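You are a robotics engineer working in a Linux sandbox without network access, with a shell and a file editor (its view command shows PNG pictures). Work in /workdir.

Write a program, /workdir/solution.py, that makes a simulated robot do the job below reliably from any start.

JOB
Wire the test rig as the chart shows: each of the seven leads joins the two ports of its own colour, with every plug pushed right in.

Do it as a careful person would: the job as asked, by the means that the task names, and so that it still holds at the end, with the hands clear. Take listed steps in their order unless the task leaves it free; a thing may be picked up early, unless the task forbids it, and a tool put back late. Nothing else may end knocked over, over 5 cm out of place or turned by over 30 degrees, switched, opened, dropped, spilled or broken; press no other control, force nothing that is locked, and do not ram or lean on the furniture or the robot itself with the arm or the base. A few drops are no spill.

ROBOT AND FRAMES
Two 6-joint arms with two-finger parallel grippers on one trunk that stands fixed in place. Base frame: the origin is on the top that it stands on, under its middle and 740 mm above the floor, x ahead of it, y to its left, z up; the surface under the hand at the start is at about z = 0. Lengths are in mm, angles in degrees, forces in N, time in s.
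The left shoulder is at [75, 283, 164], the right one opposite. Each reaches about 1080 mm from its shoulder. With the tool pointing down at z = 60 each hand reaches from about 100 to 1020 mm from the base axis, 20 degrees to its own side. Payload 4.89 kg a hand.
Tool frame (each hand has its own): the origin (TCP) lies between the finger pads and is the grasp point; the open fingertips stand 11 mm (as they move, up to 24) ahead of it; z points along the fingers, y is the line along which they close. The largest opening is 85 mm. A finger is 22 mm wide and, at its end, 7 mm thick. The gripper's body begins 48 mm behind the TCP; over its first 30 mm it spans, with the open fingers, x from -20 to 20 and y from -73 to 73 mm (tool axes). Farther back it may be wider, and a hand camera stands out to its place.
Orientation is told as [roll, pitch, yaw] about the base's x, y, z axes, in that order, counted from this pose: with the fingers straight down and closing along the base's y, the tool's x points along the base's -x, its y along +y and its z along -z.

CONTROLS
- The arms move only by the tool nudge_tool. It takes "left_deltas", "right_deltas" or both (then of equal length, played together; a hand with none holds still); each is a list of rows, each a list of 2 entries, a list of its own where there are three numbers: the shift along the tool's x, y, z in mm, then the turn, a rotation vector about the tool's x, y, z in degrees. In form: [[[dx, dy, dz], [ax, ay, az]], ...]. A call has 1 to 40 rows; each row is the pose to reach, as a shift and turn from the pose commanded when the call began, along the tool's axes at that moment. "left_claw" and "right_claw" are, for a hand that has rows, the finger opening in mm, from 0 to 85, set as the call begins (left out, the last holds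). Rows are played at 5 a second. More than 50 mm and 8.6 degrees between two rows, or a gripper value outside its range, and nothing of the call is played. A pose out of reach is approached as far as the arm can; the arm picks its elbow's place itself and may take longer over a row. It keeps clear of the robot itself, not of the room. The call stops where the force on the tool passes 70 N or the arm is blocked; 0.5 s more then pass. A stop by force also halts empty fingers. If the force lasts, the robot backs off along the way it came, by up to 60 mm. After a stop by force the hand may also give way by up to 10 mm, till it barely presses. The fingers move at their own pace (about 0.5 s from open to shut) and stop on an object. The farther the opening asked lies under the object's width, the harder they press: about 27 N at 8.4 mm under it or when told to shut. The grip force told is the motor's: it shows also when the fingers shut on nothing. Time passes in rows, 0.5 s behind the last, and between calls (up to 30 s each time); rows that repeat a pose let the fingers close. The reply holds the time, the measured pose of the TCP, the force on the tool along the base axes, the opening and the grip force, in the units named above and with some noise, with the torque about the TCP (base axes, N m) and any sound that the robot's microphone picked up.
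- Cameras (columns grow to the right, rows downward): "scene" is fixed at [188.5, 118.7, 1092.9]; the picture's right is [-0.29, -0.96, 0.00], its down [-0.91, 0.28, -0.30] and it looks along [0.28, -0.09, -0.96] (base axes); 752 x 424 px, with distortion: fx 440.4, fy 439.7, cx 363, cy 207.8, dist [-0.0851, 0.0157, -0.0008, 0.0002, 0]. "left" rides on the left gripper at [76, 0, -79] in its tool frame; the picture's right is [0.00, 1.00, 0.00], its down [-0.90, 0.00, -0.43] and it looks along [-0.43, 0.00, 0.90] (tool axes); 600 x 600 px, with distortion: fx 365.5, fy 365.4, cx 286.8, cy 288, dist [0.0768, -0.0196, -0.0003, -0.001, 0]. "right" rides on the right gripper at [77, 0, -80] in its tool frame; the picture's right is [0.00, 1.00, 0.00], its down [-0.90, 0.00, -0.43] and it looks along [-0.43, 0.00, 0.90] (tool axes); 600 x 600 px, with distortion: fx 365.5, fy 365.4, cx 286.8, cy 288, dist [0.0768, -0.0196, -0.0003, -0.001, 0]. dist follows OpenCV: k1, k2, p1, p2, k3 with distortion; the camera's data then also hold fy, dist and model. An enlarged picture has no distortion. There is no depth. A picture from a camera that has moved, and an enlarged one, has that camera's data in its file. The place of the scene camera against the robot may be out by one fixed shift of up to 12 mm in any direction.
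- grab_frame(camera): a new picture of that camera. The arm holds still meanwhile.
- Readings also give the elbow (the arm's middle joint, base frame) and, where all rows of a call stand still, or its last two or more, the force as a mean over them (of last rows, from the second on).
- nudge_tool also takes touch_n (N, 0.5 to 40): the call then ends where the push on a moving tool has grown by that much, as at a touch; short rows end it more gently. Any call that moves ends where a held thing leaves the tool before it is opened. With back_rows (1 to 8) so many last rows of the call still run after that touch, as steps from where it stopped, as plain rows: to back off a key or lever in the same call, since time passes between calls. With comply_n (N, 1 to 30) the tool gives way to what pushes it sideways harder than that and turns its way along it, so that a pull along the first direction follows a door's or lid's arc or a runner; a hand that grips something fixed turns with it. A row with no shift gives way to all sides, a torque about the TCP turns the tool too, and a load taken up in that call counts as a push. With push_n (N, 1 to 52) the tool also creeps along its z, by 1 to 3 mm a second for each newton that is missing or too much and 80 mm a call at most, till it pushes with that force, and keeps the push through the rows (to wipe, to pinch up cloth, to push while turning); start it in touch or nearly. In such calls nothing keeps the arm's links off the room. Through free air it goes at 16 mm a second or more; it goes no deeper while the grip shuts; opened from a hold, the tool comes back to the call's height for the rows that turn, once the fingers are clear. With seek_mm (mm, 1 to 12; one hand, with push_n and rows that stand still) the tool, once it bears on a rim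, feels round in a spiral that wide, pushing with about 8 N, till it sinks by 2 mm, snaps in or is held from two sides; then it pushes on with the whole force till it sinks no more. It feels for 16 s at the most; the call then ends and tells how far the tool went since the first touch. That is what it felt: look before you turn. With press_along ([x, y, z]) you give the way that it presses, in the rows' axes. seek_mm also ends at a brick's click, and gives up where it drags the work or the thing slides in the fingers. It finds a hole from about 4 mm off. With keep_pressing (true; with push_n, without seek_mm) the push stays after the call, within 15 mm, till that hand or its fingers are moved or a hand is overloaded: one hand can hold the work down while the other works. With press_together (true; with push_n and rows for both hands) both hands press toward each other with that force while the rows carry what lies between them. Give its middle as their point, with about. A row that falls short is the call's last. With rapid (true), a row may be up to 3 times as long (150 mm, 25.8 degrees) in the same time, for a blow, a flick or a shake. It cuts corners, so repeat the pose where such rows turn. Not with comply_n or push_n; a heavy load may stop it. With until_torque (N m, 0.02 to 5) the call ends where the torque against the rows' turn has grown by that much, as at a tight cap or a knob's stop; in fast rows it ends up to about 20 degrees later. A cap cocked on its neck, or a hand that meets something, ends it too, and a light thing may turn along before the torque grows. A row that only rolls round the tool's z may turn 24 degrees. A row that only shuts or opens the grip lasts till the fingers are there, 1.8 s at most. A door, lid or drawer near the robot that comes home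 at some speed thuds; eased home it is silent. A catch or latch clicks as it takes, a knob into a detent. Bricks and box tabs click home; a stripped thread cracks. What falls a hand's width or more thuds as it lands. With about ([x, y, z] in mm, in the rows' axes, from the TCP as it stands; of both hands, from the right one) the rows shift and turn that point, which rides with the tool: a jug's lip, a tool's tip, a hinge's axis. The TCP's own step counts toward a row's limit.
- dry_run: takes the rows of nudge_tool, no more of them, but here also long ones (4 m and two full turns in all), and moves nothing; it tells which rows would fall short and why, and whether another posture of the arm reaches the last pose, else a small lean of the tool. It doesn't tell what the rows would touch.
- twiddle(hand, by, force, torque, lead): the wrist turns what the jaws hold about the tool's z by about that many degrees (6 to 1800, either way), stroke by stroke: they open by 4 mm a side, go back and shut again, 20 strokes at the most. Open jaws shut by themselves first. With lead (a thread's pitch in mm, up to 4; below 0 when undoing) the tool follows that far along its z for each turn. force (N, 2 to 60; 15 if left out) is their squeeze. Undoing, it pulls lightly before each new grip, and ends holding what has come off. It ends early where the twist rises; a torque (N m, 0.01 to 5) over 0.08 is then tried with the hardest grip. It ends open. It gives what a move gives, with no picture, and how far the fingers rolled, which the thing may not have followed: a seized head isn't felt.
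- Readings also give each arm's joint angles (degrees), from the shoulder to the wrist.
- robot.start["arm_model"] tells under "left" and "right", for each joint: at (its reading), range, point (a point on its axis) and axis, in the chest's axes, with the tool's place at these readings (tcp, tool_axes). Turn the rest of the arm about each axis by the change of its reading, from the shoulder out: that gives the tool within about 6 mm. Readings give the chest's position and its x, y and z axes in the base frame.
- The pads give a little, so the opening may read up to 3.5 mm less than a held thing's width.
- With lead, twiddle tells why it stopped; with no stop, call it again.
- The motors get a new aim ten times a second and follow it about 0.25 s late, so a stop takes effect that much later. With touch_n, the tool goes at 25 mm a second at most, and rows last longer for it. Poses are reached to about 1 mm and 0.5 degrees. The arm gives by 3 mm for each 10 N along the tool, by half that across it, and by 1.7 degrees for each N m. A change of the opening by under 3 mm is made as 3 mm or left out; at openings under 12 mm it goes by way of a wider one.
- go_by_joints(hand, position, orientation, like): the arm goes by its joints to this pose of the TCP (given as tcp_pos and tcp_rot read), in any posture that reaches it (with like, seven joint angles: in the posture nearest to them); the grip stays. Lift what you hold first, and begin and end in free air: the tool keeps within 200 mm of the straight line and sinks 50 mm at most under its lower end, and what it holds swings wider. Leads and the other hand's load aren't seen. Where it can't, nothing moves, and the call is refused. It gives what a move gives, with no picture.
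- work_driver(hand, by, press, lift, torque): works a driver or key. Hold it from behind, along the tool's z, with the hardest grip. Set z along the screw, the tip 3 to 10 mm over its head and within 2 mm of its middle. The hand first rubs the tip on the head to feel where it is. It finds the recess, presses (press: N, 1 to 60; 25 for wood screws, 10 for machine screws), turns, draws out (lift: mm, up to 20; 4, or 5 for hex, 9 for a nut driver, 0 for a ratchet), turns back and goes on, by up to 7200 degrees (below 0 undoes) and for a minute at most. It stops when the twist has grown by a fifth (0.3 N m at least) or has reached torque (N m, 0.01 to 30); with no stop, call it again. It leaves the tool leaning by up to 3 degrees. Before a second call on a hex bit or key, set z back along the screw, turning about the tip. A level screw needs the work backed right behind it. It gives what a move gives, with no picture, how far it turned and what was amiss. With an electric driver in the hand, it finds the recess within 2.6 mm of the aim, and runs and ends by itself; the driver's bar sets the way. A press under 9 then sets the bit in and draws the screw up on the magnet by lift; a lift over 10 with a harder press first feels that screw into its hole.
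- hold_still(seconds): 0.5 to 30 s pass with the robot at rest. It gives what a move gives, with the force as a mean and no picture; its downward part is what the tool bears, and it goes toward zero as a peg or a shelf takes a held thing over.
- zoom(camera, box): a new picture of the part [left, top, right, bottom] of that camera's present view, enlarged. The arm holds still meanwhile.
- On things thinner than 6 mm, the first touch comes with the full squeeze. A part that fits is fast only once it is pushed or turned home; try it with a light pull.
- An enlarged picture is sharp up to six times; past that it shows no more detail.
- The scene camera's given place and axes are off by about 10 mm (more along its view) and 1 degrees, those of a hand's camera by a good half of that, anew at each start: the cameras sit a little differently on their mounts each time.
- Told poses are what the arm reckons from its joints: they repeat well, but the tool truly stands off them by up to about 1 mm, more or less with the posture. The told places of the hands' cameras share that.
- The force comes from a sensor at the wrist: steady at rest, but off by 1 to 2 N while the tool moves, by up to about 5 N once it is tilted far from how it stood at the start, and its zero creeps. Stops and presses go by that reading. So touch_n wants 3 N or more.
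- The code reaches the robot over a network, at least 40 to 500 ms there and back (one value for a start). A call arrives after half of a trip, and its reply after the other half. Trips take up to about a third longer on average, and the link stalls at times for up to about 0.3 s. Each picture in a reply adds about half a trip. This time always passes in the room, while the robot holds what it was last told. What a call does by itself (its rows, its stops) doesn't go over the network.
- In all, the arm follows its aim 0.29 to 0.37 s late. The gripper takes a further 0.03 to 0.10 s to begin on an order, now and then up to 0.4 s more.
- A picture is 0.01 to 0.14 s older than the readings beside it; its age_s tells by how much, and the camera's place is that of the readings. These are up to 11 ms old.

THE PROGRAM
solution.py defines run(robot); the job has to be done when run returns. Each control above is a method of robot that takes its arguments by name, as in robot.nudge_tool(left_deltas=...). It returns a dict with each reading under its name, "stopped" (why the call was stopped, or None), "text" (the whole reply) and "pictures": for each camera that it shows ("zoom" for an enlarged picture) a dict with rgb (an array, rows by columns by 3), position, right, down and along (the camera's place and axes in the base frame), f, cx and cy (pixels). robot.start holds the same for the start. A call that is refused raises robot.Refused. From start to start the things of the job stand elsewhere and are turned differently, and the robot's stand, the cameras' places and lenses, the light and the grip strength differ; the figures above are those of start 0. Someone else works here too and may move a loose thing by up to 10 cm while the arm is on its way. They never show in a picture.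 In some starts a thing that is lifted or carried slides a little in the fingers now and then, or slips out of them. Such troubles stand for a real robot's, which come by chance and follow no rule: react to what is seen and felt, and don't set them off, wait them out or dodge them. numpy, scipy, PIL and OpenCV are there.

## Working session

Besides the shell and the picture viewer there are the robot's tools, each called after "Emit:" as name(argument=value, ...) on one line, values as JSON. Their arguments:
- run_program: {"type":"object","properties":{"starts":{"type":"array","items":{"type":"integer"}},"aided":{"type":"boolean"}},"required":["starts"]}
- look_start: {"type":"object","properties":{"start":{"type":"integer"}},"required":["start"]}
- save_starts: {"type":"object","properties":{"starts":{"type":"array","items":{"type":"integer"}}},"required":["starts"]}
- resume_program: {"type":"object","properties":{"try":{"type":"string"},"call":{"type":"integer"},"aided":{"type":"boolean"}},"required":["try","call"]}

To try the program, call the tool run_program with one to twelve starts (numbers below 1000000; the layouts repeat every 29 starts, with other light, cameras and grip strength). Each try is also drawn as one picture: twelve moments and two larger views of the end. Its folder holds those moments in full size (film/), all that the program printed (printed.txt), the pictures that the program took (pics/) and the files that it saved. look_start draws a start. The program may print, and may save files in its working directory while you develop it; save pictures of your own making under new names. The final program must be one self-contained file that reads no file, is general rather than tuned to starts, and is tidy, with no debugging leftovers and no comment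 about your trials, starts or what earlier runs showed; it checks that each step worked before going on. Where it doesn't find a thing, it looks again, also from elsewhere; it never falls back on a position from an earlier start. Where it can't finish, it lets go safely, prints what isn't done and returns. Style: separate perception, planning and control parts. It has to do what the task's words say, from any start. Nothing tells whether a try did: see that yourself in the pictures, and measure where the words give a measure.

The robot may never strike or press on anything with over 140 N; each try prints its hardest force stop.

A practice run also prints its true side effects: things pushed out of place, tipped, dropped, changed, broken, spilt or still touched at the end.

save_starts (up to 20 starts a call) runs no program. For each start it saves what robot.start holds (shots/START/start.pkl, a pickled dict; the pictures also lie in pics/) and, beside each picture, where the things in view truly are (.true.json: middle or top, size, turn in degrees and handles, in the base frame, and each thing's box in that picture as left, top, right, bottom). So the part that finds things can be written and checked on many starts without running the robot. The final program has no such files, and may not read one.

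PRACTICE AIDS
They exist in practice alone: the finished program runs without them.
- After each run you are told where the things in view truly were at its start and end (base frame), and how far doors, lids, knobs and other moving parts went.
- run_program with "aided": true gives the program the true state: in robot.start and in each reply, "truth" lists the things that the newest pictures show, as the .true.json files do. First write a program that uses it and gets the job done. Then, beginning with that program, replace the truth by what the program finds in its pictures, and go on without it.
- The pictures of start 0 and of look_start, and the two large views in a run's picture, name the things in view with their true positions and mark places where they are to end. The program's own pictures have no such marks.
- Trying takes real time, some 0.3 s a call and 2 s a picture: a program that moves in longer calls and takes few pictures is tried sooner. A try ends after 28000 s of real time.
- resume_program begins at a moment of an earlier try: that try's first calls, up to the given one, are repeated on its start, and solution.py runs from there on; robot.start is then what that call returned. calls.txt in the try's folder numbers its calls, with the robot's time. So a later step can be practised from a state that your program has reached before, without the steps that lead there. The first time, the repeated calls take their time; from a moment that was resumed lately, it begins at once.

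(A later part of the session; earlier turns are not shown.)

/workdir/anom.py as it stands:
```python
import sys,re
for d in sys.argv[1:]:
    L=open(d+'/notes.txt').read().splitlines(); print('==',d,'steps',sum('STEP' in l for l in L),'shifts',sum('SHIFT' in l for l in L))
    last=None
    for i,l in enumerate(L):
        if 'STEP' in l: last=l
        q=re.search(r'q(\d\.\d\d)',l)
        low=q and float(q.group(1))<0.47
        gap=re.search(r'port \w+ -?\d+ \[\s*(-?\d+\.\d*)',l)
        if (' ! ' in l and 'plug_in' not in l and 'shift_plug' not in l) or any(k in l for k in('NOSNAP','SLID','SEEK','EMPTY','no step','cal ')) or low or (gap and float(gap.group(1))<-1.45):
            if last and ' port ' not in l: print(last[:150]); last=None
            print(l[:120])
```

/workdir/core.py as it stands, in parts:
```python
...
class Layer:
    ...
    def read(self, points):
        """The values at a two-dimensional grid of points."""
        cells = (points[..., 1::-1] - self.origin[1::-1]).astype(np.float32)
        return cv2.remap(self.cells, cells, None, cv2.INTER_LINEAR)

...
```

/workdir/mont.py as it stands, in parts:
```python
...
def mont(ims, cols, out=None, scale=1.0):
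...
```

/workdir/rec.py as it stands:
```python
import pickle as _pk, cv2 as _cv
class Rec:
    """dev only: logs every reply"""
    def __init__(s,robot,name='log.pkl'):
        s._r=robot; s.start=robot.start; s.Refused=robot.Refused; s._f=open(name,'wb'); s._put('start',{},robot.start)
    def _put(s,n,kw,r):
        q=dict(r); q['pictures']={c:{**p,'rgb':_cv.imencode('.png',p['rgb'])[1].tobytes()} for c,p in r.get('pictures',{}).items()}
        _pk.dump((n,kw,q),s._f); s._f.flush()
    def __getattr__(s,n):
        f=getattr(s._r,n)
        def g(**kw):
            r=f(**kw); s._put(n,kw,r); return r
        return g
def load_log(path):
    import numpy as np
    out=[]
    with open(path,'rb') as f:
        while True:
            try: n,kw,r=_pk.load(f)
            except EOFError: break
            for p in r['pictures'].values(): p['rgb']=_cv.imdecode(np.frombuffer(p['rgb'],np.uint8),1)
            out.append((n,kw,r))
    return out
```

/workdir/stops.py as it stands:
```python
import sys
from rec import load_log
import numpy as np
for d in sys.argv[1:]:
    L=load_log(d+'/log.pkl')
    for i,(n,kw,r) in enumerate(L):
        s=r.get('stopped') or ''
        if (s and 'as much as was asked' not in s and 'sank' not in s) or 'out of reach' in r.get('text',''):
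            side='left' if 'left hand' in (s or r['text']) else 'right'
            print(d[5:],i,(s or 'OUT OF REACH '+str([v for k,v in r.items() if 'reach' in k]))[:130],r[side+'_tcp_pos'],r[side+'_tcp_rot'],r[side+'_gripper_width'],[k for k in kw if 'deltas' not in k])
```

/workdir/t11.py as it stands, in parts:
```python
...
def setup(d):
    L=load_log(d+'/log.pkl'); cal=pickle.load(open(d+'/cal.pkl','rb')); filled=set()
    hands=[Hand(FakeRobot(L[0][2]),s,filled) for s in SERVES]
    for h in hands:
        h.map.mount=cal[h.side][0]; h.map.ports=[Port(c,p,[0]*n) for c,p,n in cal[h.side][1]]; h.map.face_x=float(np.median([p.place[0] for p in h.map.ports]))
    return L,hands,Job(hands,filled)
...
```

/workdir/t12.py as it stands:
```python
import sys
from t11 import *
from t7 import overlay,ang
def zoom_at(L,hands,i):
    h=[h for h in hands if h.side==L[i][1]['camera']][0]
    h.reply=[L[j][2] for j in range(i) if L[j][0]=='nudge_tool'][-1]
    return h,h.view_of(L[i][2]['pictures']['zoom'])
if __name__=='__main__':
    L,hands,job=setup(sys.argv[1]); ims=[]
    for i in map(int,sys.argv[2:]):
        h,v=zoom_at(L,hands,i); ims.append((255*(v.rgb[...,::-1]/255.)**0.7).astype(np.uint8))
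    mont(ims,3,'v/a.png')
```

Emit:
run_program(starts=[4,6,8,9,11,12,13,14,15,16,19,56])

```text
start 4: the program ran to its end; ended at 829 s after 513 calls; force stops 0; side effects: none; picture: runs/027_start4/film.png
truly, at the start (base frame, mm): purple rig lead middle [335.0, 384.0, 2.0]; purple rig plug middle [453.0, 415.0, 5.0], turned -91.0 degrees; purple rig plug middle [451.0, 349.0, 5.0], turned -91.0 degrees; black rig lead middle [287.0, 225.0, 3.0]; black rig plug middle [387.0, 293.0, 5.0], turned -71.0 degrees; black rig plug middle [408.0, 231.0, 5.0], turned -71.0 degrees; yellow rig lead middle [281.0, 142.0, 3.0]; yellow rig plug middle [392.0, 193.0, 6.0], turned -81.0 degrees; yellow rig plug middle [402.0, 128.0, 6.0], turned -81.0 degrees; white rig lead middle [320.0, 8.0, 3.0]; white rig plug middle [413.0, 63.0, 6.0], turned -58.0 degrees; white rig plug middle [448.0, 6.0, 6.0], turned -58.0 degrees; red rig lead middle [243.0, -54.0, 3.0]; red rig plug middle [363.0, -33.0, 6.0], turned -96.0 degrees; red rig plug middle [356.0, -99.0, 6.0], turned -96.0 degrees; blue rig lead middle [360.0, -179.0, 3.0]
truly, at the end (base frame, mm): purple rig lead middle [391.0, 329.0, 25.0]; purple rig plug middle [496.0, 435.0, 42.0], turned -90.0 degrees; purple rig plug middle [496.0, 222.0, 42.0], turned -90.0 degrees; black rig lead middle [382.0, 294.0, 20.0]; black rig plug middle [496.0, 348.0, 42.0], turned -89.0 degrees; black rig plug middle [495.0, 264.0, 42.0], turned -90.0 degrees; yellow rig lead middle [385.0, 101.0, 22.0]; yellow rig plug middle [496.0, 180.0, 42.0], turned -90.0 degrees; yellow rig plug middle [496.0, 28.0, 42.0], turned -90.0 degrees; white rig lead middle [389.0, 86.0, 23.0]; white rig plug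 middle [496.0, 140.0, 42.0], turned -89.0 degrees; white rig plug middle [496.0, -12.0, 42.0], turned -91.0 degrees; red rig lead middle [384.0, 27.0, 23.0]; red rig plug middle [496.0, 100.0, 42.0], turned -90.0 degrees; red rig plug middle [495.0, -52.0, 42.0], turned -91.0 degrees; blue rig lead middle [393.0, -195.0, 37.0]
All seven leads are plugged in.

start 6: the program ran to its end; ended at 1249 s after 640 calls; force stops 0; side effects: none; picture: runs/027_start6/film.png
truly, at the start (base frame, mm): purple rig lead middle [287.0, 335.0, 3.0]; purple rig plug middle [399.0, 386.0, 5.0], turned -79.0 degrees; purple rig plug middle [406.0, 323.0, 5.0], turned -82.0 degrees; black rig lead middle [261.0, 264.0, 4.0]; black rig plug middle [376.0, 278.0, 5.0], turned -103.0 degrees; black rig plug middle [378.0, 216.0, 5.0], turned -99.0 degrees; yellow rig lead middle [286.0, 86.0, 5.0]; yellow rig plug middle [396.0, 136.0, 6.0], turned -82.0 degrees; yellow rig plug middle [405.0, 70.0, 6.0], turned -82.0 degrees; white rig lead middle [198.0, 116.0, 3.0]; white rig plug middle [320.0, 120.0, 6.0], turned -104.0 degrees; white rig plug middle [305.0, 56.0, 6.0], turned -104.0 degrees; red rig lead middle [236.0, -76.0, 3.0]; red rig plug middle [358.0, -78.0, 6.0], turned -107.0 degrees; red rig plug middle [339.0, -141.0, 6.0], turned -107.0 degrees; blue rig lead middle [162.0, -194.0, 3.0]
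truly, at the end (base frame, mm): purple rig lead middle [341.0, 278.0, 22.0]; purple rig plug middle [446.0, 385.0, 42.0], turned -90.0 degrees; purple rig plug middle [446.0, 172.0, 42.0], turned -90.0 degrees; black rig lead middle [336.0, 240.0, 18.0]; black rig plug middle [446.0, 298.0, 42.0], turned -91.0 degrees; black rig plug middle [446.0, 214.0, 42.0], turned -90.0 degrees; yellow rig lead middle [336.0, 43.0, 23.0]; yellow rig plug middle [445.0, 130.0, 42.0], turned -90.0 degrees; yellow rig plug middle [445.0, -22.0, 42.0], turned -90.0 degrees; white rig lead middle [346.0, 22.0, 26.0]; white rig plug middle [445.0, -62.0, 42.0], turned -91.0 degrees; white rig plug middle [446.0, 90.0, 42.0], turned -89.0 degrees; red rig lead middle [334.0, -28.0, 22.0]; red rig plug middle [446.0, 50.0, 42.0], turned -90.0 degrees; red rig plug middle [446.0, -102.0, 42.0], turned -90.0 degrees; blue rig lead middle [332.0, -234.0, 21.0]
setback: the fingers shut on nothing
setback: the fingers shut on nothing
All seven leads are plugged in.

start 8: the program ran to its end; ended at 877 s after 561 calls; force stops 0; side effects: none; picture: runs/027_start8/film.png
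truly, at the start (base frame, mm): purple rig lead middle [294.0, 277.0, 2.0]; purple rig plug middle [405.0, 327.0, 5.0], turned -82.0 degrees; purple rig plug middle [415.0, 261.0, 5.0], turned -82.0 degrees; black rig lead middle [293.0, 174.0, 4.0]; black rig plug middle [406.0, 214.0, 5.0], turned -87.0 degrees; black rig plug middle [414.0, 148.0, 5.0], turned -87.0 degrees; yellow rig lead middle [290.0, 164.0, 3.0]; yellow rig plug middle [419.0, 182.0, 6.0], turned -97.0 degrees; yellow rig plug middle [394.0, 117.0, 6.0], turned -92.0 degrees; white rig lead middle [262.0, -77.0, 3.0]; white rig plug middle [368.0, -18.0, 6.0], turned -76.0 degrees; white rig plug middle [384.0, -82.0, 6.0], turned -76.0 degrees; red rig lead middle [314.0, -191.0, 3.0]; red rig plug middle [427.0, -144.0, 6.0], turned -83.0 degrees; red rig plug middle [435.0, -210.0, 6.0], turned -83.0 degrees; blue rig lead middle [323.0, -285.0, 3.0]
truly, at the end (base frame, mm): purple rig lead middle [403.0, 198.0, 26.0]; purple rig plug middle [495.0, 334.0, 42.0], turned -87.0 degrees; purple rig plug middle [496.0, 122.0, 42.0], turned -89.0 degrees; black rig lead middle [398.0, 161.0, 22.0]; black rig plug middle [495.0, 248.0, 41.0], turned -89.0 degrees; black rig plug middle [495.0, 164.0, 42.0], turned -89.0 degrees; yellow rig lead middle [389.0, 24.0, 23.0]; yellow rig plug middle [496.0, 80.0, 42.0], turned -90.0 degrees; yellow rig plug middle [496.0, -72.0, 42.0], turned -90.0 degrees; white rig lead middle [384.0, -35.0, 21.0]; white rig plug middle [496.0, 40.0, 42.0], turned -90.0 degrees; white rig plug middle [496.0, -112.0, 42.0], turned -90.0 degrees; red rig lead middle [384.0, -75.0, 22.0]; red rig plug middle [496.0, 0.0, 42.0], turned -90.0 degrees; red rig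 plug middle [495.0, -152.0, 42.0], turned -90.0 degrees; blue rig lead middle [382.0, -278.0, 21.0]
setback: a finger landed on something
All seven leads are plugged in.

start 9: the program ran to its end; ended at 1019 s after 635 calls; force stops 0; side effects: none; picture: runs/027_start9/film.png
truly, at the start (base frame, mm): purple rig lead middle [290.0, 366.0, 2.0]; purple rig plug middle [394.0, 428.0, 5.0], turned -75.0 degrees; purple rig plug middle [411.0, 364.0, 5.0], turned -75.0 degrees; black rig lead middle [258.0, 277.0, 3.0]; black rig plug middle [373.0, 317.0, 5.0], turned -87.0 degrees; black rig plug middle [377.0, 251.0, 5.0], turned -86.0 degrees; yellow rig lead middle [292.0, 246.0, 4.0]; yellow rig plug middle [408.0, 284.0, 6.0], turned -88.0 degrees; yellow rig plug middle [411.0, 218.0, 6.0], turned -87.0 degrees; white rig lead middle [287.0, 132.0, 3.0]; white rig plug middle [409.0, 137.0, 6.0], turned -103.0 degrees; white rig plug middle [394.0, 73.0, 6.0], turned -103.0 degrees; red rig lead middle [282.0, -63.0, 3.0]; red rig plug middle [387.0, -9.0, 6.0], turned -81.0 degrees; red rig plug middle [407.0, -72.0, 6.0], turned -79.0 degrees; blue rig lead middle [216.0, -94.0, 4.0]
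truly, at the end (base frame, mm): purple rig lead middle [341.0, 331.0, 26.0]; purple rig plug middle [446.0, 435.0, 42.0], turned -89.0 degrees; purple rig plug middle [445.0, 223.0, 43.0], turned -93.0 degrees; black rig lead middle [332.0, 299.0, 21.0]; black rig plug middle [446.0, 348.0, 42.0], turned -90.0 degrees; black rig plug middle [446.0, 264.0, 42.0], turned -89.0 degrees; yellow rig lead middle [359.0, 86.0, 27.0]; yellow rig plug middle [446.0, 179.0, 42.0], turned -88.0 degrees; yellow rig plug middle [446.0, 28.0, 42.0], turned -91.0 degrees; white rig lead middle [345.0, 30.0, 29.0]; white rig plug middle [446.0, 139.0, 42.0], turned -87.0 degrees; white rig plug middle [445.0, -11.0, 42.0], turned -92.0 degrees; red rig lead middle [335.0, 24.0, 21.0]; red rig plug middle [446.0, 100.0, 42.0], turned -89.0 degrees; red rig plug middle [446.0, -52.0, 42.0], turned -90.0 degrees; blue rig lead middle [332.0, -189.0, 21.0]
setback: stopped in row 16 (right hand): the force on the tool changed by as much as was asked; the commanded pose now lies on the row's line, as far along as the tool got
All seven leads are plugged in.

start 11: the program ran to its end; ended at 886 s after 570 calls; force stops 0; side effects: none; picture: runs/027_start11/film.png
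truly, at the start (base frame, mm): purple rig lead middle [245.0, 423.0, 2.0]; purple rig plug middle [365.0, 403.0, 5.0], turned -115.0 degrees; purple rig plug middle [337.0, 343.0, 5.0], turned -115.0 degrees; black rig lead middle [286.0, 284.0, 4.0]; black rig plug middle [400.0, 314.0, 5.0], turned -90.0 degrees; black rig plug middle [406.0, 259.0, 5.0], turned -91.0 degrees; yellow rig lead middle [321.0, 272.0, 4.0]; yellow rig plug middle [442.0, 281.0, 6.0], turned -102.0 degrees; yellow rig plug middle [429.0, 216.0, 6.0], turned -98.0 degrees; white rig lead middle [252.0, 138.0, 3.0]; white rig plug middle [372.0, 160.0, 6.0], turned -95.0 degrees; white rig plug middle [366.0, 95.0, 6.0], turned -95.0 degrees; red rig lead middle [234.0, -5.0, 3.0]; red rig plug middle [340.0, 55.0, 6.0], turned -76.0 degrees; red rig plug middle [356.0, -9.0, 6.0], turned -76.0 degrees; blue rig lead middle [244.0, -164.0, 3.0]
truly, at the end (base frame, mm): purple rig lead middle [392.0, 331.0, 23.0]; purple rig plug middle [496.0, 435.0, 42.0], turned -90.0 degrees; purple rig plug middle [496.0, 222.0, 42.0], turned -90.0 degrees; black rig lead middle [388.0, 282.0, 21.0]; black rig plug middle [496.0, 348.0, 42.0], turned -89.0 degrees; black rig plug middle [495.0, 264.0, 42.0], turned -89.0 degrees; yellow rig lead middle [385.0, 106.0, 20.0]; yellow rig plug middle [496.0, 180.0, 42.0], turned -90.0 degrees; yellow rig plug middle [496.0, 28.0, 42.0], turned -90.0 degrees; white rig lead middle [431.0, 131.0, 35.0]; white rig plug middle [496.0, 141.0, 42.0], turned -92.0 degrees; white rig plug middle [495.0, -11.0, 42.0], turned -93.0 degrees; red rig lead middle [384.0, 23.0, 22.0]; red rig plug middle [496.0, 100.0, 42.0], turned -90.0 degrees; red rig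 plug middle [496.0, -52.0, 42.0], turned -90.0 degrees; blue rig lead middle [382.0, -177.0, 22.0]
setback: stopped in row 14 (left hand): the force on the tool changed by as much as was asked; the commanded pose now lies on the row's line, as far along as the tool got
All seven leads are plugged in.

start 12: the program ran to its end; ended at 769 s after 527 calls; force stops 0; side effects: none; picture: runs/027_start12/film.png
truly, at the start (base frame, mm): purple rig lead middle [307.0, 320.0, 2.0]; purple rig plug middle [416.0, 373.0, 5.0], turned -80.0 degrees; purple rig plug middle [428.0, 308.0, 5.0], turned -80.0 degrees; black rig lead middle [289.0, 120.0, 3.0]; black rig plug middle [409.0, 140.0, 5.0], turned -96.0 degrees; black rig plug middle [402.0, 74.0, 5.0], turned -96.0 degrees; yellow rig lead middle [305.0, 11.0, 3.0]; yellow rig plug middle [427.0, 17.0, 6.0], turned -104.0 degrees; yellow rig plug middle [411.0, -47.0, 6.0], turned -96.0 degrees; white rig lead middle [314.0, -49.0, 4.0]; white rig plug middle [431.0, -17.0, 6.0], turned -90.0 degrees; white rig plug middle [431.0, -83.0, 6.0], turned -90.0 degrees; red rig lead middle [283.0, -219.0, 3.0]; red rig plug middle [376.0, -140.0, 6.0], turned -66.0 degrees; red rig plug middle [403.0, -200.0, 6.0], turned -66.0 degrees; blue rig lead middle [309.0, -318.0, 3.0]
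truly, at the end (base frame, mm): purple rig lead middle [391.0, 228.0, 26.0]; purple rig plug middle [496.0, 335.0, 42.0], turned -90.0 degrees; purple rig plug middle [496.0, 122.0, 42.0], turned -90.0 degrees; black rig lead middle [382.0, 208.0, 21.0]; black rig plug middle [496.0, 248.0, 42.0], turned -90.0 degrees; black rig plug middle [496.0, 164.0, 42.0], turned -90.0 degrees; yellow rig lead middle [384.0, 8.0, 21.0]; yellow rig plug middle [496.0, 80.0, 42.0], turned -90.0 degrees; yellow rig plug middle [495.0, -71.0, 42.0], turned -92.0 degrees; white rig lead middle [384.0, -33.0, 23.0]; white rig plug middle [496.0, 40.0, 42.0], turned -90.0 degrees; white rig plug middle [496.0, -112.0, 42.0], turned -90.0 degrees; red rig lead middle [384.0, -77.0, 22.0]; red rig plug middle [496.0, 0.0, 42.0], turned -90.0 degrees; red rig plug middle [496.0, -152.0, 42.0], turned -91.0 degrees; blue rig lead middle [382.0, -278.0, 21.0]
All seven leads are plugged in.

start 13: the program ran to its end; ended at 862 s after 520 calls; force stops 0; side effects: none; picture: runs/027_start13/film.png
truly, at the start (base frame, mm): purple rig lead middle [299.0, 479.0, 2.0]; purple rig plug middle [420.0, 492.0, 5.0], turned -100.0 degrees; purple rig plug middle [409.0, 427.0, 5.0], turned -100.0 degrees; black rig lead middle [290.0, 273.0, 3.0]; black rig plug middle [410.0, 294.0, 5.0], turned -96.0 degrees; black rig plug middle [403.0, 228.0, 5.0], turned -96.0 degrees; yellow rig lead middle [341.0, 134.0, 4.0]; yellow rig plug middle [459.0, 164.0, 6.0], turned -94.0 degrees; yellow rig plug middle [457.0, 97.0, 6.0], turned -95.0 degrees; white rig lead middle [270.0, 147.0, 4.0]; white rig plug middle [387.0, 117.0, 6.0], turned -116.0 degrees;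 white rig plug middle [360.0, 68.0, 6.0], turned -118.0 degrees; red rig lead middle [328.0, -29.0, 4.0]; red rig plug middle [429.0, 39.0, 6.0], turned -72.0 degrees; red rig plug middle [449.0, -24.0, 6.0], turned -72.0 degrees; blue rig lead middle [235.0, -85.0, 3.0]
truly, at the end (base frame, mm): purple rig lead middle [391.0, 379.0, 26.0]; purple rig plug middle [496.0, 485.0, 42.0], turned -90.0 degrees; purple rig plug middle [496.0, 272.0, 42.0], turned -90.0 degrees; black rig lead middle [382.0, 358.0, 21.0]; black rig plug middle [496.0, 398.0, 42.0], turned -90.0 degrees; black rig plug middle [496.0, 314.0, 42.0], turned -91.0 degrees; yellow rig lead middle [385.0, 156.0, 21.0]; yellow rig plug middle [496.0, 230.0, 42.0], turned -90.0 degrees; yellow rig plug middle [496.0, 78.0, 42.0], turned -91.0 degrees; white rig lead middle [385.0, 105.0, 22.0]; white rig plug middle [496.0, 190.0, 42.0], turned -90.0 degrees; white rig plug middle [495.0, 38.0, 42.0], turned -90.0 degrees; red rig lead middle [387.0, 90.0, 23.0]; red rig plug middle [495.0, 150.0, 42.0], turned -90.0 degrees; red rig plug middle [496.0, -2.0, 42.0], turned -90.0 degrees; blue rig lead middle [381.0, -135.0, 22.0]
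All seven leads are plugged in.

start 14: the program ran to its end; ended at 1092 s after 682 calls; force stops 0; side effects: none; picture: runs/027_start14/film.png
truly, at the start (base frame, mm): purple rig lead middle [238.0, 289.0, 3.0]; purple rig plug middle [328.0, 375.0, 5.0], turned -58.0 degrees; purple rig plug middle [353.0, 313.0, 5.0], turned -58.0 degrees; black rig lead middle [243.0, 228.0, 5.0]; black rig plug middle [361.0, 235.0, 5.0], turned -98.0 degrees; black rig plug middle [357.0, 220.0, 5.0], turned -82.0 degrees; yellow rig lead middle [246.0, 161.0, 3.0]; yellow rig plug middle [362.0, 156.0, 6.0], turned -108.0 degrees; yellow rig plug middle [354.0, 97.0, 6.0], turned -108.0 degrees; white rig lead middle [300.0, 49.0, 3.0]; white rig plug middle [419.0, 91.0, 6.0], turned -97.0 degrees; white rig plug middle [411.0, 26.0, 6.0], turned -97.0 degrees; red rig lead middle [271.0, -60.0, 3.0]; red rig plug middle [393.0, -52.0, 6.0], turned -102.0 degrees; red rig plug middle [379.0, -116.0, 6.0], turned -102.0 degrees; blue rig lead middle [256.0, -288.0, 6.0]
truly, at the end (base frame, mm): purple rig lead middle [346.0, 288.0, 19.0]; purple rig plug middle [446.0, 385.0, 42.0], turned -89.0 degrees; purple rig plug middle [445.0, 173.0, 42.0], turned -94.0 degrees; black rig lead middle [368.0, 314.0, 24.0]; black rig plug middle [446.0, 298.0, 42.0], turned -91.0 degrees; black rig plug middle [446.0, 215.0, 42.0], turned -93.0 degrees; yellow rig lead middle [334.0, 57.0, 22.0]; yellow rig plug middle [446.0, 130.0, 42.0], turned -90.0 degrees; yellow rig plug middle [445.0, -22.0, 42.0], turned -90.0 degrees; white rig lead middle [337.0, -4.0, 22.0]; white rig plug middle [446.0, 90.0, 42.0], turned -90.0 degrees; white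 rig plug middle [445.0, -62.0, 42.0], turned -90.0 degrees; red rig lead middle [334.0, -21.0, 22.0]; red rig plug middle [446.0, 50.0, 42.0], turned -91.0 degrees; red rig plug middle [445.0, -102.0, 42.0], turned -91.0 degrees; blue rig lead middle [333.0, -234.0, 22.0]
setback: stopped in row 9 (left hand): the held thing left the tool; the commanded pose is now the measured one
setback: the fingers shut on nothing
setback: the fingers shut on nothing
All seven leads are plugged in.

start 15: the program ran to its end; ended at 1017 s after 590 calls; force stops 0; side effects: none; picture: runs/027_start15/film.png
truly, at the start (base frame, mm): purple rig lead middle [189.0, 286.0, 3.0]; purple rig plug middle [313.0, 318.0, 5.0], turned -91.0 degrees; purple rig plug middle [297.0, 225.0, 5.0], turned -103.0 degrees; black rig lead middle [288.0, 314.0, 3.0]; black rig plug middle [403.0, 272.0, 5.0], turned -126.0 degrees; black rig plug middle [363.0, 219.0, 5.0], turned -120.0 degrees; yellow rig lead middle [265.0, 61.0, 3.0]; yellow rig plug middle [343.0, 154.0, 6.0], turned -54.0 degrees; yellow rig plug middle [380.0, 100.0, 6.0], turned -59.0 degrees; white rig lead middle [270.0, -33.0, 3.0]; white rig plug middle [370.0, 21.0, 6.0], turned -76.0 degrees; white rig plug middle [394.0, -20.0, 6.0], turned -74.0 degrees; red rig lead middle [282.0, -150.0, 3.0]; red rig plug middle [384.0, -82.0, 6.0], turned -72.0 degrees; red rig plug middle [404.0, -145.0, 6.0], turned -72.0 degrees; blue rig lead middle [247.0, -250.0, 5.0]
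truly, at the end (base frame, mm): purple rig lead middle [341.0, 279.0, 26.0]; purple rig plug middle [446.0, 385.0, 42.0], turned -90.0 degrees; purple rig plug middle [446.0, 172.0, 42.0], turned -91.0 degrees; black rig lead middle [331.0, 251.0, 21.0]; black rig plug middle [445.0, 298.0, 42.0], turned -90.0 degrees; black rig plug middle [446.0, 214.0, 42.0], turned -90.0 degrees; yellow rig lead middle [333.0, 56.0, 26.0]; yellow rig plug middle [445.0, 130.0, 42.0], turned -90.0 degrees; yellow rig plug middle [446.0, -22.0, 42.0], turned -90.0 degrees; white rig lead middle [335.0, 4.0, 23.0]; white rig plug middle [446.0, 90.0, 42.0], turned -90.0 degrees; white rig plug middle [446.0, -62.0, 42.0], turned -90.0 degrees; red rig lead middle [334.0, -14.0, 23.0]; red rig plug middle [445.0, 50.0, 42.0], turned -90.0 degrees; red rig plug middle [445.0, -102.0, 42.0], turned -91.0 degrees; blue rig lead middle [333.0, -229.0, 22.0]
All seven leads are plugged in.

start 16: the program ran to its end; ended at 1249 s after 693 calls; force stops 0; side effects: none; picture: runs/027_start16/film.png
truly, at the start (base frame, mm): purple rig lead middle [303.0, 472.0, 3.0]; purple rig plug middle [418.0, 431.0, 5.0], turned -126.0 degrees; purple rig plug middle [378.0, 377.0, 5.0], turned -126.0 degrees; black rig lead middle [325.0, 374.0, 3.0]; black rig plug middle [446.0, 378.0, 5.0], turned -104.0 degrees; black rig plug middle [430.0, 314.0, 5.0], turned -104.0 degrees; yellow rig lead middle [338.0, 171.0, 3.0]; yellow rig plug middle [456.0, 194.0, 6.0], turned -93.0 degrees; yellow rig plug middle [453.0, 130.0, 6.0], turned -96.0 degrees; white rig lead middle [324.0, 54.0, 3.0]; white rig plug middle [445.0, 81.0, 6.0], turned -91.0 degrees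; white rig plug middle [438.0, 16.0, 6.0], turned -97.0 degrees; red rig lead middle [303.0, -75.0, 3.0]; red rig plug middle [428.0, -49.0, 6.0], turned -94.0 degrees; red rig plug middle [412.0, -114.0, 6.0], turned -89.0 degrees; blue rig lead middle [219.0, -127.0, 4.0]
truly, at the end (base frame, mm): purple rig lead middle [391.0, 329.0, 24.0]; purple rig plug middle [496.0, 435.0, 42.0], turned -90.0 degrees; purple rig plug middle [495.0, 222.0, 41.0], turned -90.0 degrees; black rig lead middle [381.0, 303.0, 20.0]; black rig plug middle [495.0, 348.0, 41.0], turned -90.0 degrees; black rig plug middle [496.0, 264.0, 42.0], turned -90.0 degrees; yellow rig lead middle [385.0, 106.0, 22.0]; yellow rig plug middle [496.0, 180.0, 42.0], turned -90.0 degrees; yellow rig plug middle [496.0, 28.0, 42.0], turned -90.0 degrees; white rig lead middle [385.0, 62.0, 21.0]; white rig plug middle [496.0, 140.0, 42.0], turned -90.0 degrees; white rig plug middle [496.0, -12.0, 42.0], turned -90.0 degrees; red rig lead middle [386.0, 15.0, 22.0]; red rig plug middle [496.0, 100.0, 42.0], turned -89.0 degrees; red rig plug middle [496.0, -52.0, 42.0], turned -89.0 degrees; blue rig lead middle [381.0, -187.0, 21.0]
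setback: the plug has slipped
setback: the pin doesn't find the hole
setback: held like this, the plug leaves the hand no room at the port
setback: held like this, the plug leaves the hand no room at the port
setback: held like this, the plug leaves the hand no room at the port
All seven leads are plugged in.

start 19: the program ran to its end; ended at 746 s after 534 calls; force stops 0; side effects: none; picture: runs/027_start19/film.png
truly, at the start (base frame, mm): purple rig lead middle [284.0, 478.0, 2.0]; purple rig plug middle [404.0, 495.0, 5.0], turned -98.0 degrees; purple rig plug middle [395.0, 429.0, 5.0], turned -98.0 degrees; black rig lead middle [287.0, 360.0, 3.0]; black rig plug middle [406.0, 380.0, 5.0], turned -96.0 degrees; black rig plug middle [400.0, 314.0, 5.0], turned -96.0 degrees; yellow rig lead middle [218.0, 255.0, 3.0]; yellow rig plug middle [340.0, 264.0, 6.0], turned -101.0 degrees; yellow rig plug middle [327.0, 200.0, 6.0], turned -101.0 degrees; white rig lead middle [287.0, 150.0, 3.0]; white rig plug middle [407.0, 126.0, 6.0], turned -117.0 degrees; white rig plug middle [377.0, 67.0, 6.0], turned -117.0 degrees; red rig lead middle [260.0, 44.0, 3.0]; red rig plug middle [379.0, 19.0, 6.0], turned -117.0 degrees; red rig plug middle [349.0, -39.0, 6.0], turned -117.0 degrees; blue rig lead middle [299.0, -126.0, 3.0]
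truly, at the end (base frame, mm): purple rig lead middle [341.0, 379.0, 25.0]; purple rig plug middle [445.0, 485.0, 42.0], turned -89.0 degrees; purple rig plug middle [446.0, 272.0, 42.0], turned -90.0 degrees; black rig lead middle [332.0, 354.0, 20.0]; black rig plug middle [446.0, 398.0, 42.0], turned -90.0 degrees; black rig plug middle [446.0, 314.0, 42.0], turned -90.0 degrees; yellow rig lead middle [334.0, 155.0, 21.0]; yellow rig plug middle [446.0, 230.0, 41.0], turned -91.0 degrees; yellow rig plug middle [446.0, 78.0, 42.0], turned -91.0 degrees; white rig lead middle [335.0, 112.0, 23.0]; white rig plug middle [446.0, 190.0, 42.0], turned -90.0 degrees; white rig plug middle [446.0, 38.0, 42.0], turned -90.0 degrees; red rig lead middle [335.0, 76.0, 21.0]; red rig plug middle [446.0, 150.0, 42.0], turned -90.0 degrees; red rig plug middle [446.0, -2.0, 42.0], turned -90.0 degrees; blue rig lead middle [332.0, -128.0, 21.0]
All seven leads are plugged in.

start 56: the program ran to its end; ended at 1326 s after 814 calls; force stops 0; side effects: none; picture: runs/027_start56/film.png
truly, at the start (base frame, mm): purple rig lead middle [195.0, 292.0, 3.0]; purple rig plug middle [310.0, 334.0, 5.0], turned -87.0 degrees; purple rig plug middle [315.0, 251.0, 5.0], turned -93.0 degrees; black rig lead middle [290.0, 240.0, 3.0]; black rig plug middle [399.0, 288.0, 5.0], turned -89.0 degrees; black rig plug middle [412.0, 223.0, 5.0], turned -80.0 degrees; yellow rig lead middle [267.0, 101.0, 3.0]; yellow rig plug middle [389.0, 108.0, 6.0], turned -102.0 degrees; yellow rig plug middle [375.0, 43.0, 6.0], turned -102.0 degrees; white rig lead middle [291.0, -83.0, 3.0]; white rig plug middle [401.0, -32.0, 6.0], turned -81.0 degrees;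 white rig plug middle [412.0, -97.0, 6.0], turned -81.0 degrees; red rig lead middle [283.0, -233.0, 5.0]; red rig plug middle [361.0, -146.0, 6.0], turned -62.0 degrees; red rig plug middle [405.0, -200.0, 6.0], turned -62.0 degrees; blue rig lead middle [279.0, -266.0, 3.0]
truly, at the end (base frame, mm): purple rig lead middle [341.0, 229.0, 25.0]; purple rig plug middle [446.0, 335.0, 42.0], turned -90.0 degrees; purple rig plug middle [446.0, 122.0, 42.0], turned -90.0 degrees; black rig lead middle [331.0, 200.0, 20.0]; black rig plug middle [446.0, 248.0, 41.0], turned -90.0 degrees; black rig plug middle [445.0, 164.0, 42.0], turned -90.0 degrees; yellow rig lead middle [334.0, 7.0, 22.0]; yellow rig plug middle [446.0, 80.0, 42.0], turned -90.0 degrees; yellow rig plug middle [446.0, -72.0, 42.0], turned -91.0 degrees; white rig lead middle [335.0, -38.0, 21.0]; white rig plug middle [446.0, 40.0, 42.0], turned -90.0 degrees; white rig plug middle [446.0, -112.0, 42.0], turned -91.0 degrees; red rig lead middle [334.0, -78.0, 24.0]; red rig plug middle [446.0, 0.0, 42.0], turned -89.0 degrees; red rig plug middle [446.0, -152.0, 42.0], turned -90.0 degrees; blue rig lead middle [332.0, -275.0, 21.0]
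setback: stopped in row 6 (right hand): the held thing left the tool; the commanded pose is now the measured one
setback: stopped in row 4 (right hand): the held thing left the tool; the commanded pose is now the measured one
setback: the fingers shut on nothing
All seven leads are plugged in.
```

```bash
cd /workdir; python3 anom.py runs/027_start* | cut -c1-140; python3 stops.py runs/027_start* | cut -c1-220
```

```text
== runs/027_start11 steps 16 shifts 1
  81 cal [('left', 0.29, -0.63, []), ('right', 0.18, -0.07, [])]
== runs/027_start12 steps 14 shifts 0
  81 cal [('left', 0.34, 0.42, []), ('right', 0.19, 0.01, [])]
 174 STEP t225 purple [428.9 377.9] yaw 52 sc 0.96 -> 335 tilt 12 open 26 cost 0.5 sb 19 entry [0. 0.]
 193   SEEK [-1.6 -0.4 -0.6] stopped in row 3 (left hand): it sank and bears again, or is held from two sides; the comma
 324 STEP t459 red [ 420.4 -213.4] yaw -48 sc 0.90 -> -152 tilt 12 open 21 cost 0.5 sb 19 entry [0. 0.]
 339   again 0.5 [ 0.8 -0.2 -0.4] [ 3.  -0.6] 0.58 SLID
== runs/027_start13 steps 14 shifts 0
  81 cal [('left', 0.2, 0.16, []), ('right', 0.14, 0.01, [])]
 176 STEP t245 black [418.6 219.7] yaw -41 sc 0.91 -> 315 tilt 12 open 20 cost 0.5 sb 19 entry [0. 0.]
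 193   SEEK [-0.2 -1.1  0. ] stopped in row 3 (left hand): it sank and bears again, or is held from two sides; the comma
 439 STEP t708 blue [351.4  19.8] yaw 65 sc 0.88 -> -87 tilt 12 open 30 cost 2.5 sb 19 entry [-10.9   5. ]
 456   SEEK [-1.  -0.1  0.9] stopped in row 3 (right hand): it sank and bears again, or is held from two sides; the comm
== runs/027_start14 steps 21 shifts 6
  81 cal [('left', 0.2, -0.42, []), ('right', 0.19, 0.07, [])]
 307 STEP t468 red [416.6 -48.1] yaw -6 sc 0.92 -> 49 tilt 12 open 21 cost 0.5 sb 19 entry [0. 0.]
 332   push [18, 23, 26, 28, 25] over 5.4 [] NOSNAP
 334   port red 49 [-3.1  0.1  0.7] [2.4 1. ] q0.64
 572 STEP t902 black [434.8 161.1] yaw -22 sc 0.75 ('SHIFT', array([-70., -40.,   0.])) tilt 0 open 17 cost 39.7 sb 58 entry [ -7.6 -14.1]
 580  ! grip the fingers shut on nothing
 591 STEP t931 black [435.3 165.1] yaw -33 sc 0.70 ('SHIFT', array([-70., -40.,   0.])) tilt 10 open 17 cost 42.3 sb 58 entry [-13.8 -10.1]
 599  ! grip the fingers shut on nothing
== runs/027_start15 steps 17 shifts 3
  81 cal [('left', 0.16, -0.04, []), ('right', 0.22, -0.09, [])]
 196 STEP t299 purple [308.7 221.7] yaw -12 sc 0.92 -> 172 tilt 8 open 26 cost 1.5 sb 19 entry [0. 0.]
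 212   SEEK [-0.2  0.8 -0.6] stopped in row 3 (left hand): it sank and bears again, or is held from two sides; the comma
 576   port red 50 [-1.5 -0.   0.4] [0.7 0.1] q0.68
== runs/027_start16 steps 20 shifts 1
  81 cal [('left', 0.18, -0.41, []), ('right', 0.29, 0.43, [])]
 381 STEP t589 blue [ 353.1 -126. ] yaw 19 sc 0.89 -> -231 tilt 21 open 30 cost 2.8 sb 19 entry [0. 0.]
 400   SEEK [-5.1  7.3 -0.6] None
 443 STEP t712 blue [403.7  -6. ] yaw 62 sc 0.85 -> -136 tilt 12 open 30 cost 3.8 sb 19 entry [-19.8  -3. ]
 458  ! look_again the plug has slipped
 472 STEP t778 purple [411.8 289.7] yaw -59 sc 0.89 -> 223 tilt 12 open 26 cost 2.0 sb 19 entry [ 3.1 -5.1]
 491   SEEK [-0.5  0.4 -0.7] stopped in row 3 (left hand): it sank and bears again, or is held from two sides; the comma
 492  ! start_in the pin doesn't find the hole
 506 STEP t852 purple [416.2 286.9] yaw -53 sc 0.91 -> 223 tilt 12 open 26 cost 14.9 sb 16 entry [ 3.6 -4.8]
 511   find [-0.4 -0.1 -0.5] [-10.3  -1.9] q0.46
 525   SEEK [-10.7   5.2   2.5] None
== runs/027_start19 steps 15 shifts 1
  81 cal [('left', 0.38, -0.65, []), ('right', 0.26, 0.36, [])]
 229 STEP t275 red [392.   12.7] yaw -28 sc 0.88 -> 151 tilt 12 open 21 cost 0.5 sb 19 entry [0. 0.]
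 244   again 0.59 [ 0.2 -0.   0.3] [2.9 0. ] 0.67 SLID
 316 STEP t404 green [ 428.1 -236. ] yaw -13 sc 0.86 -> -42 tilt 12 open 19 cost 0.5 sb 19 entry [0. 0.]
 331   again 0.59 [-0.7 -0.   1.4] [2.3 0.2] 0.68 SLID
 431 STEP t586 blue [ 429.1 -165.7] yaw -2 sc 0.94 -> -180 tilt 21 open 30 cost 2.8 sb 19 entry [0. 0.]
 448   SEEK [-0.3 -1.6 -0.6] stopped in row 3 (right hand): it sank and bears again, or is held from two sides; the comm
== runs/027_start4 steps 14 shifts 0
  81 cal [('left', 0.22, 0.2, []), ('right', 0.17, -0.38, [])]
 372 STEP t582 blue [ 498.8 -210.6] yaw -27 sc 0.85 -> -137 tilt 21 open 30 cost 6.5 sb 25 entry [-9.  -4.4]
 392   SEEK [ 1.4 -0.3 -1.3] stopped in row 3 (right hand): it sank and bears again, or is held from two sides; the comm
 508   port black 264 [-1.7 -0.5 -0.1] [-0.7 -0.3] q0.57
== runs/027_start56 steps 26 shifts 12
  81 cal [('left', 0.21, -0.59, []), ('right', 0.18, 0.52, [])]
 135 STEP t176 green [ 423.  -412.1] yaw 3 sc 0.88 -> -439 tilt 12 open 19 cost 0.5 sb 19 entry [0. 0.]
 157   push [23, 24, 26, 24] over 4.2 [] NOSNAP
 159   port green -439 [-1.8 -0.   0.2] [-0.  -0.8] q0.61
 232 STEP t329 yellow [403.6 104.8] yaw -12 sc 0.92 -> 80 tilt 12 open 21 cost 0.5 sb 19 entry [0. 0.]
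 249   again 0.54 [0.1 0.  0.4] [ 6.3 -0. ] 0.69 SLID
 294 STEP t427 black [422.1 299.4] yaw 20 sc 0.96 -> 248 tilt 12 open 20 cost 0.5 sb 19 entry [0. 0.]
 310   SEEK [-0.3  1.6  0.3] stopped in row 3 (left hand): it sank and bears again, or is held from two sides; the comma
 471 STEP t725 blue [ 407.9 -269.9] yaw -11 sc 0.94 -> -332 tilt 21 open 30 cost 4.8 sb 19 entry [ -2.3 -11.8]
 488   SEEK [-1.2 -0.4 -1.4] stopped in row 3 (right hand): it sank and bears again, or is held from two sides; the comm
 656 STEP t1046 red [ 406.  -157.3] yaw -0 sc 0.89 ('SHIFT', array([-70., -40.,   0.])) tilt 0 open 15 cost 38.1 sb 4 entry [ 0.1 12. ]
 665  ! grip the fingers shut on nothing
 749 STEP t1207 red [ 256.1 -260. ] yaw -85 sc 0.82 -> -153 tilt 12 open 15 cost 39.6 sb 28 entry [-12.  -1.]
 770   push [17, 20, 17] over 2.5 [] NOSNAP
 772   port red -153 [-1.5 -0.4  0. ] [ 0.8 -0.1] q0.66
== runs/027_start6 steps 20 shifts 6
  81 cal [('left', 0.22, 0.07, []), ('right', 0.15, 0.41, [])]
 507 STEP t975 purple [450.9 330.1] yaw 22 sc 0.72 ('SHIFT', array([-50.,  60.,   0.])) tilt 0 open 17 cost 43.0 sb 66 entry [-12.2  17. ]
 515  ! grip the fingers shut on nothing
 526 STEP t1012 purple [449.8 325.5] yaw 23 sc 0.76 ('SHIFT', array([-50.,  40.,   0.])) tilt 10 open 17 cost 44.5 sb 50 entry [-14.3  15.2]
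 534  ! grip the fingers shut on nothing
== runs/027_start8 steps 16 shifts 1
  81 cal [('left', 0.14, 0.09, []), ('right', 0.17, 0.3, [])]
 207 STEP t291 purple [420.2 329.4] yaw 9 sc 0.95 -> 335 tilt 12 open 26 cost 0.5 sb 19 entry [0. 0.]
 226   SEEK [-0.1  0.5 -0.8] stopped in row 3 (left hand): it sank and bears again, or is held from two sides; the comma
 239 STEP t345 yellow [432.7 193.1] yaw 47 sc 0.92 -> 80 tilt 12 open 21 cost 0.7 sb 19 entry [0. 0.]
 246  ! grip a finger landed on something
 531   port green -438 [-1.5 -0.3  0. ] [-0.7 -0.7] q0.64
 556   port black 164 [-1.5 -0.4 -0.2] [-0.9  0.6] q0.55
== runs/027_start9 steps 18 shifts 3
  81 cal [('left', 0.23, -0.36, []), ('right', 0.18, 0.35, [])]
  90 STEP t86 purple [407.9 432.2] yaw 16 sc 0.95 -> 436 tilt 12 open 26 cost 0.5 sb 19 entry [0. 0.]
 106   SEEK [-9.  -3.5  1.9] None
 194 STEP t266 black [391.5 253. ] yaw 3 sc 0.89 -> 265 tilt 12 open 20 cost 0.5 sb 19 entry [0. 0.]
 211   SEEK [-1.1 -2.8 -0.2] stopped in row 3 (left hand): it sank and bears again, or is held from two sides; the comma
 220   push [22, 26, 26, 30, 32, 31] over 5.2 [] NOSNAP
 222   port black 265 [-5.  -0.   0.1] [ 2.3 -1.5] q0.61
 295 STEP t430 purple [426.4 366.7] yaw 9 sc 0.96 -> 223 tilt 12 open 26 cost 0.5 sb 19 entry [0. 0.]
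 314   SEEK [-1.2 -0.3 -0.2] stopped in row 3 (left hand): it sank and bears again, or is held from two sides; the comma
027_start14 264 stopped in row 9 (left hand): the held thing left the tool; the commanded pose is now the measured one [344.5, 309.4, 84.4] [-0.1, -10.1, 31.7] 0.0 ['touch_n']
027_start19 17 OUT OF REACH ["row 3 (row 3: the arm would meet the robot's body; short by 15.0 mm and 7.0 degrees)"] [365.6, 354.3, 174.9] [0.8, -34.9, -12.9] 85.1 ['left_claw', 'right_claw']
027_start19 20 OUT OF REACH ["row 1 (row 1: the arm would meet the robot's body; short by 12.0 mm and 7.0 degrees)"] [365.4, 354.5, 174.9] [0.8, -34.9, -12.9] 85.1 ['left_claw', 'right_claw']
027_start56 533 stopped in row 6 (right hand): the held thing left the tool; the commanded pose is now the measured one [373.0, -140.9, 53.8] [0.0, -0.1, 16.1] 0.0 ['touch_n']
027_start56 554 stopped in row 4 (right hand): the held thing left the tool; the commanded pose is now the measured one [375.6, -135.6, 39.8] [0.0, 0.0, 20.1] 0.0 ['touch_n']
```

```bash
cd /workdir && cat > verify.py <<'E'
import sys,re
from t12 import *
ims=[]
for d in sys.argv[1:]:
    N=open(d+'/notes.txt').read().splitlines()
    cur=None; snap={}; last={}
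    for l in N:
        m=re.search(r'STEP t\d+ (\w+) .*-> (-?\d+)',l)
        if m: cur=(m[1],round(int(m[2])))
        m=re.search(r'^ *(\d+)   port (\w+) (-?\d+) (\[\s*(-?\d+\.\d*)|EMPTY)',l)
        if m: cur=(m[2],int(m[3])); last[cur]=(int(m[1]),m[5])
        if ' push ' in l and "'snap'" in l: snap[cur]=snap.get(cur,0)+1
    print(d[5:],'ports',len(last),'no snap heard:',[(k,last[k][1]) for k in last if k not in snap],'twice:',[k for k in snap if snap[k]>1],'blue/green gaps',[last[k][1] for k in last if k[0] in('blue','green')])
    L,hands,job=setup(d)
    for k in sorted(last,key=lambda k:k[1]):
        if k[0] in('blue','green'):
            h,v=zoom_at(L,hands,last[k][0]); im=cv2.resize((255*(v.rgb[...,::-1]/255.)**0.7).astype(np.uint8),(190,190),interpolation=cv2.INTER_AREA)
            cv2.putText(im,d.split('start')[1],(3,185),0,0.5,(0,255,255),1); ims.append(im)
mont(ims,8,'v/a.png')
E
python3 verify.py runs/026_start* runs/027_start*
```

```text
026_start1 ports 14 no snap heard: [] twice: [] blue/green gaps ['0.5', '1.9', '1.1', '0.1']
026_start3 ports 14 no snap heard: [] twice: [] blue/green gaps ['0.1', '-0.5', '-0.3', '-0.8']
026_start34 ports 14 no snap heard: [] twice: [] blue/green gaps ['0.1', '0.3', '0.7', '-1.1']
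026_start46 ports 14 no snap heard: [] twice: [] blue/green gaps ['0.5', '-0.3', '0.3', '-1.3']
027_start11 ports 14 no snap heard: [] twice: [] blue/green gaps ['-1.2', '1.3', '0.3', '0.2']
027_start12 ports 14 no snap heard: [] twice: [] blue/green gaps ['-1.1', '0.4', '0.4', '-0.4']
027_start13 ports 14 no snap heard: [] twice: [] blue/green gaps ['-1.2', '1.3', '0.2', '0.3']
027_start14 ports 14 no snap heard: [] twice: [] blue/green gaps ['-1.', '0.3', '1.1', '-0.1']
027_start15 ports 14 no snap heard: [] twice: [] blue/green gaps ['0.3', '0.2', '0.2', '0.2']
027_start16 ports 14 no snap heard: [] twice: [] blue/green gaps ['0.6', '0.5', '0.9', '-0.1']
027_start19 ports 14 no snap heard: [] twice: [] blue/green gaps ['-0.1', '0.5', '0.', '-0.8']
027_start4 ports 14 no snap heard: [] twice: [] blue/green gaps ['0.2', '1.4', '0.4', '0.6']
027_start56 ports 14 no snap heard: [] twice: [] blue/green gaps ['0.1', '-0.7', '0.1', '-0.']
027_start6 ports 14 no snap heard: [] twice: [] blue/green gaps ['0.6', '1.2', '0.4', '-0.2']
027_start8 ports 14 no snap heard: [] twice: [] blue/green gaps ['-1.5', '1.', '1.1', '0.1']
027_start9 ports 14 no snap heard: [] twice: [] blue/green gaps ['-0.2', '1.1', '0.2', '-0.1']
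```

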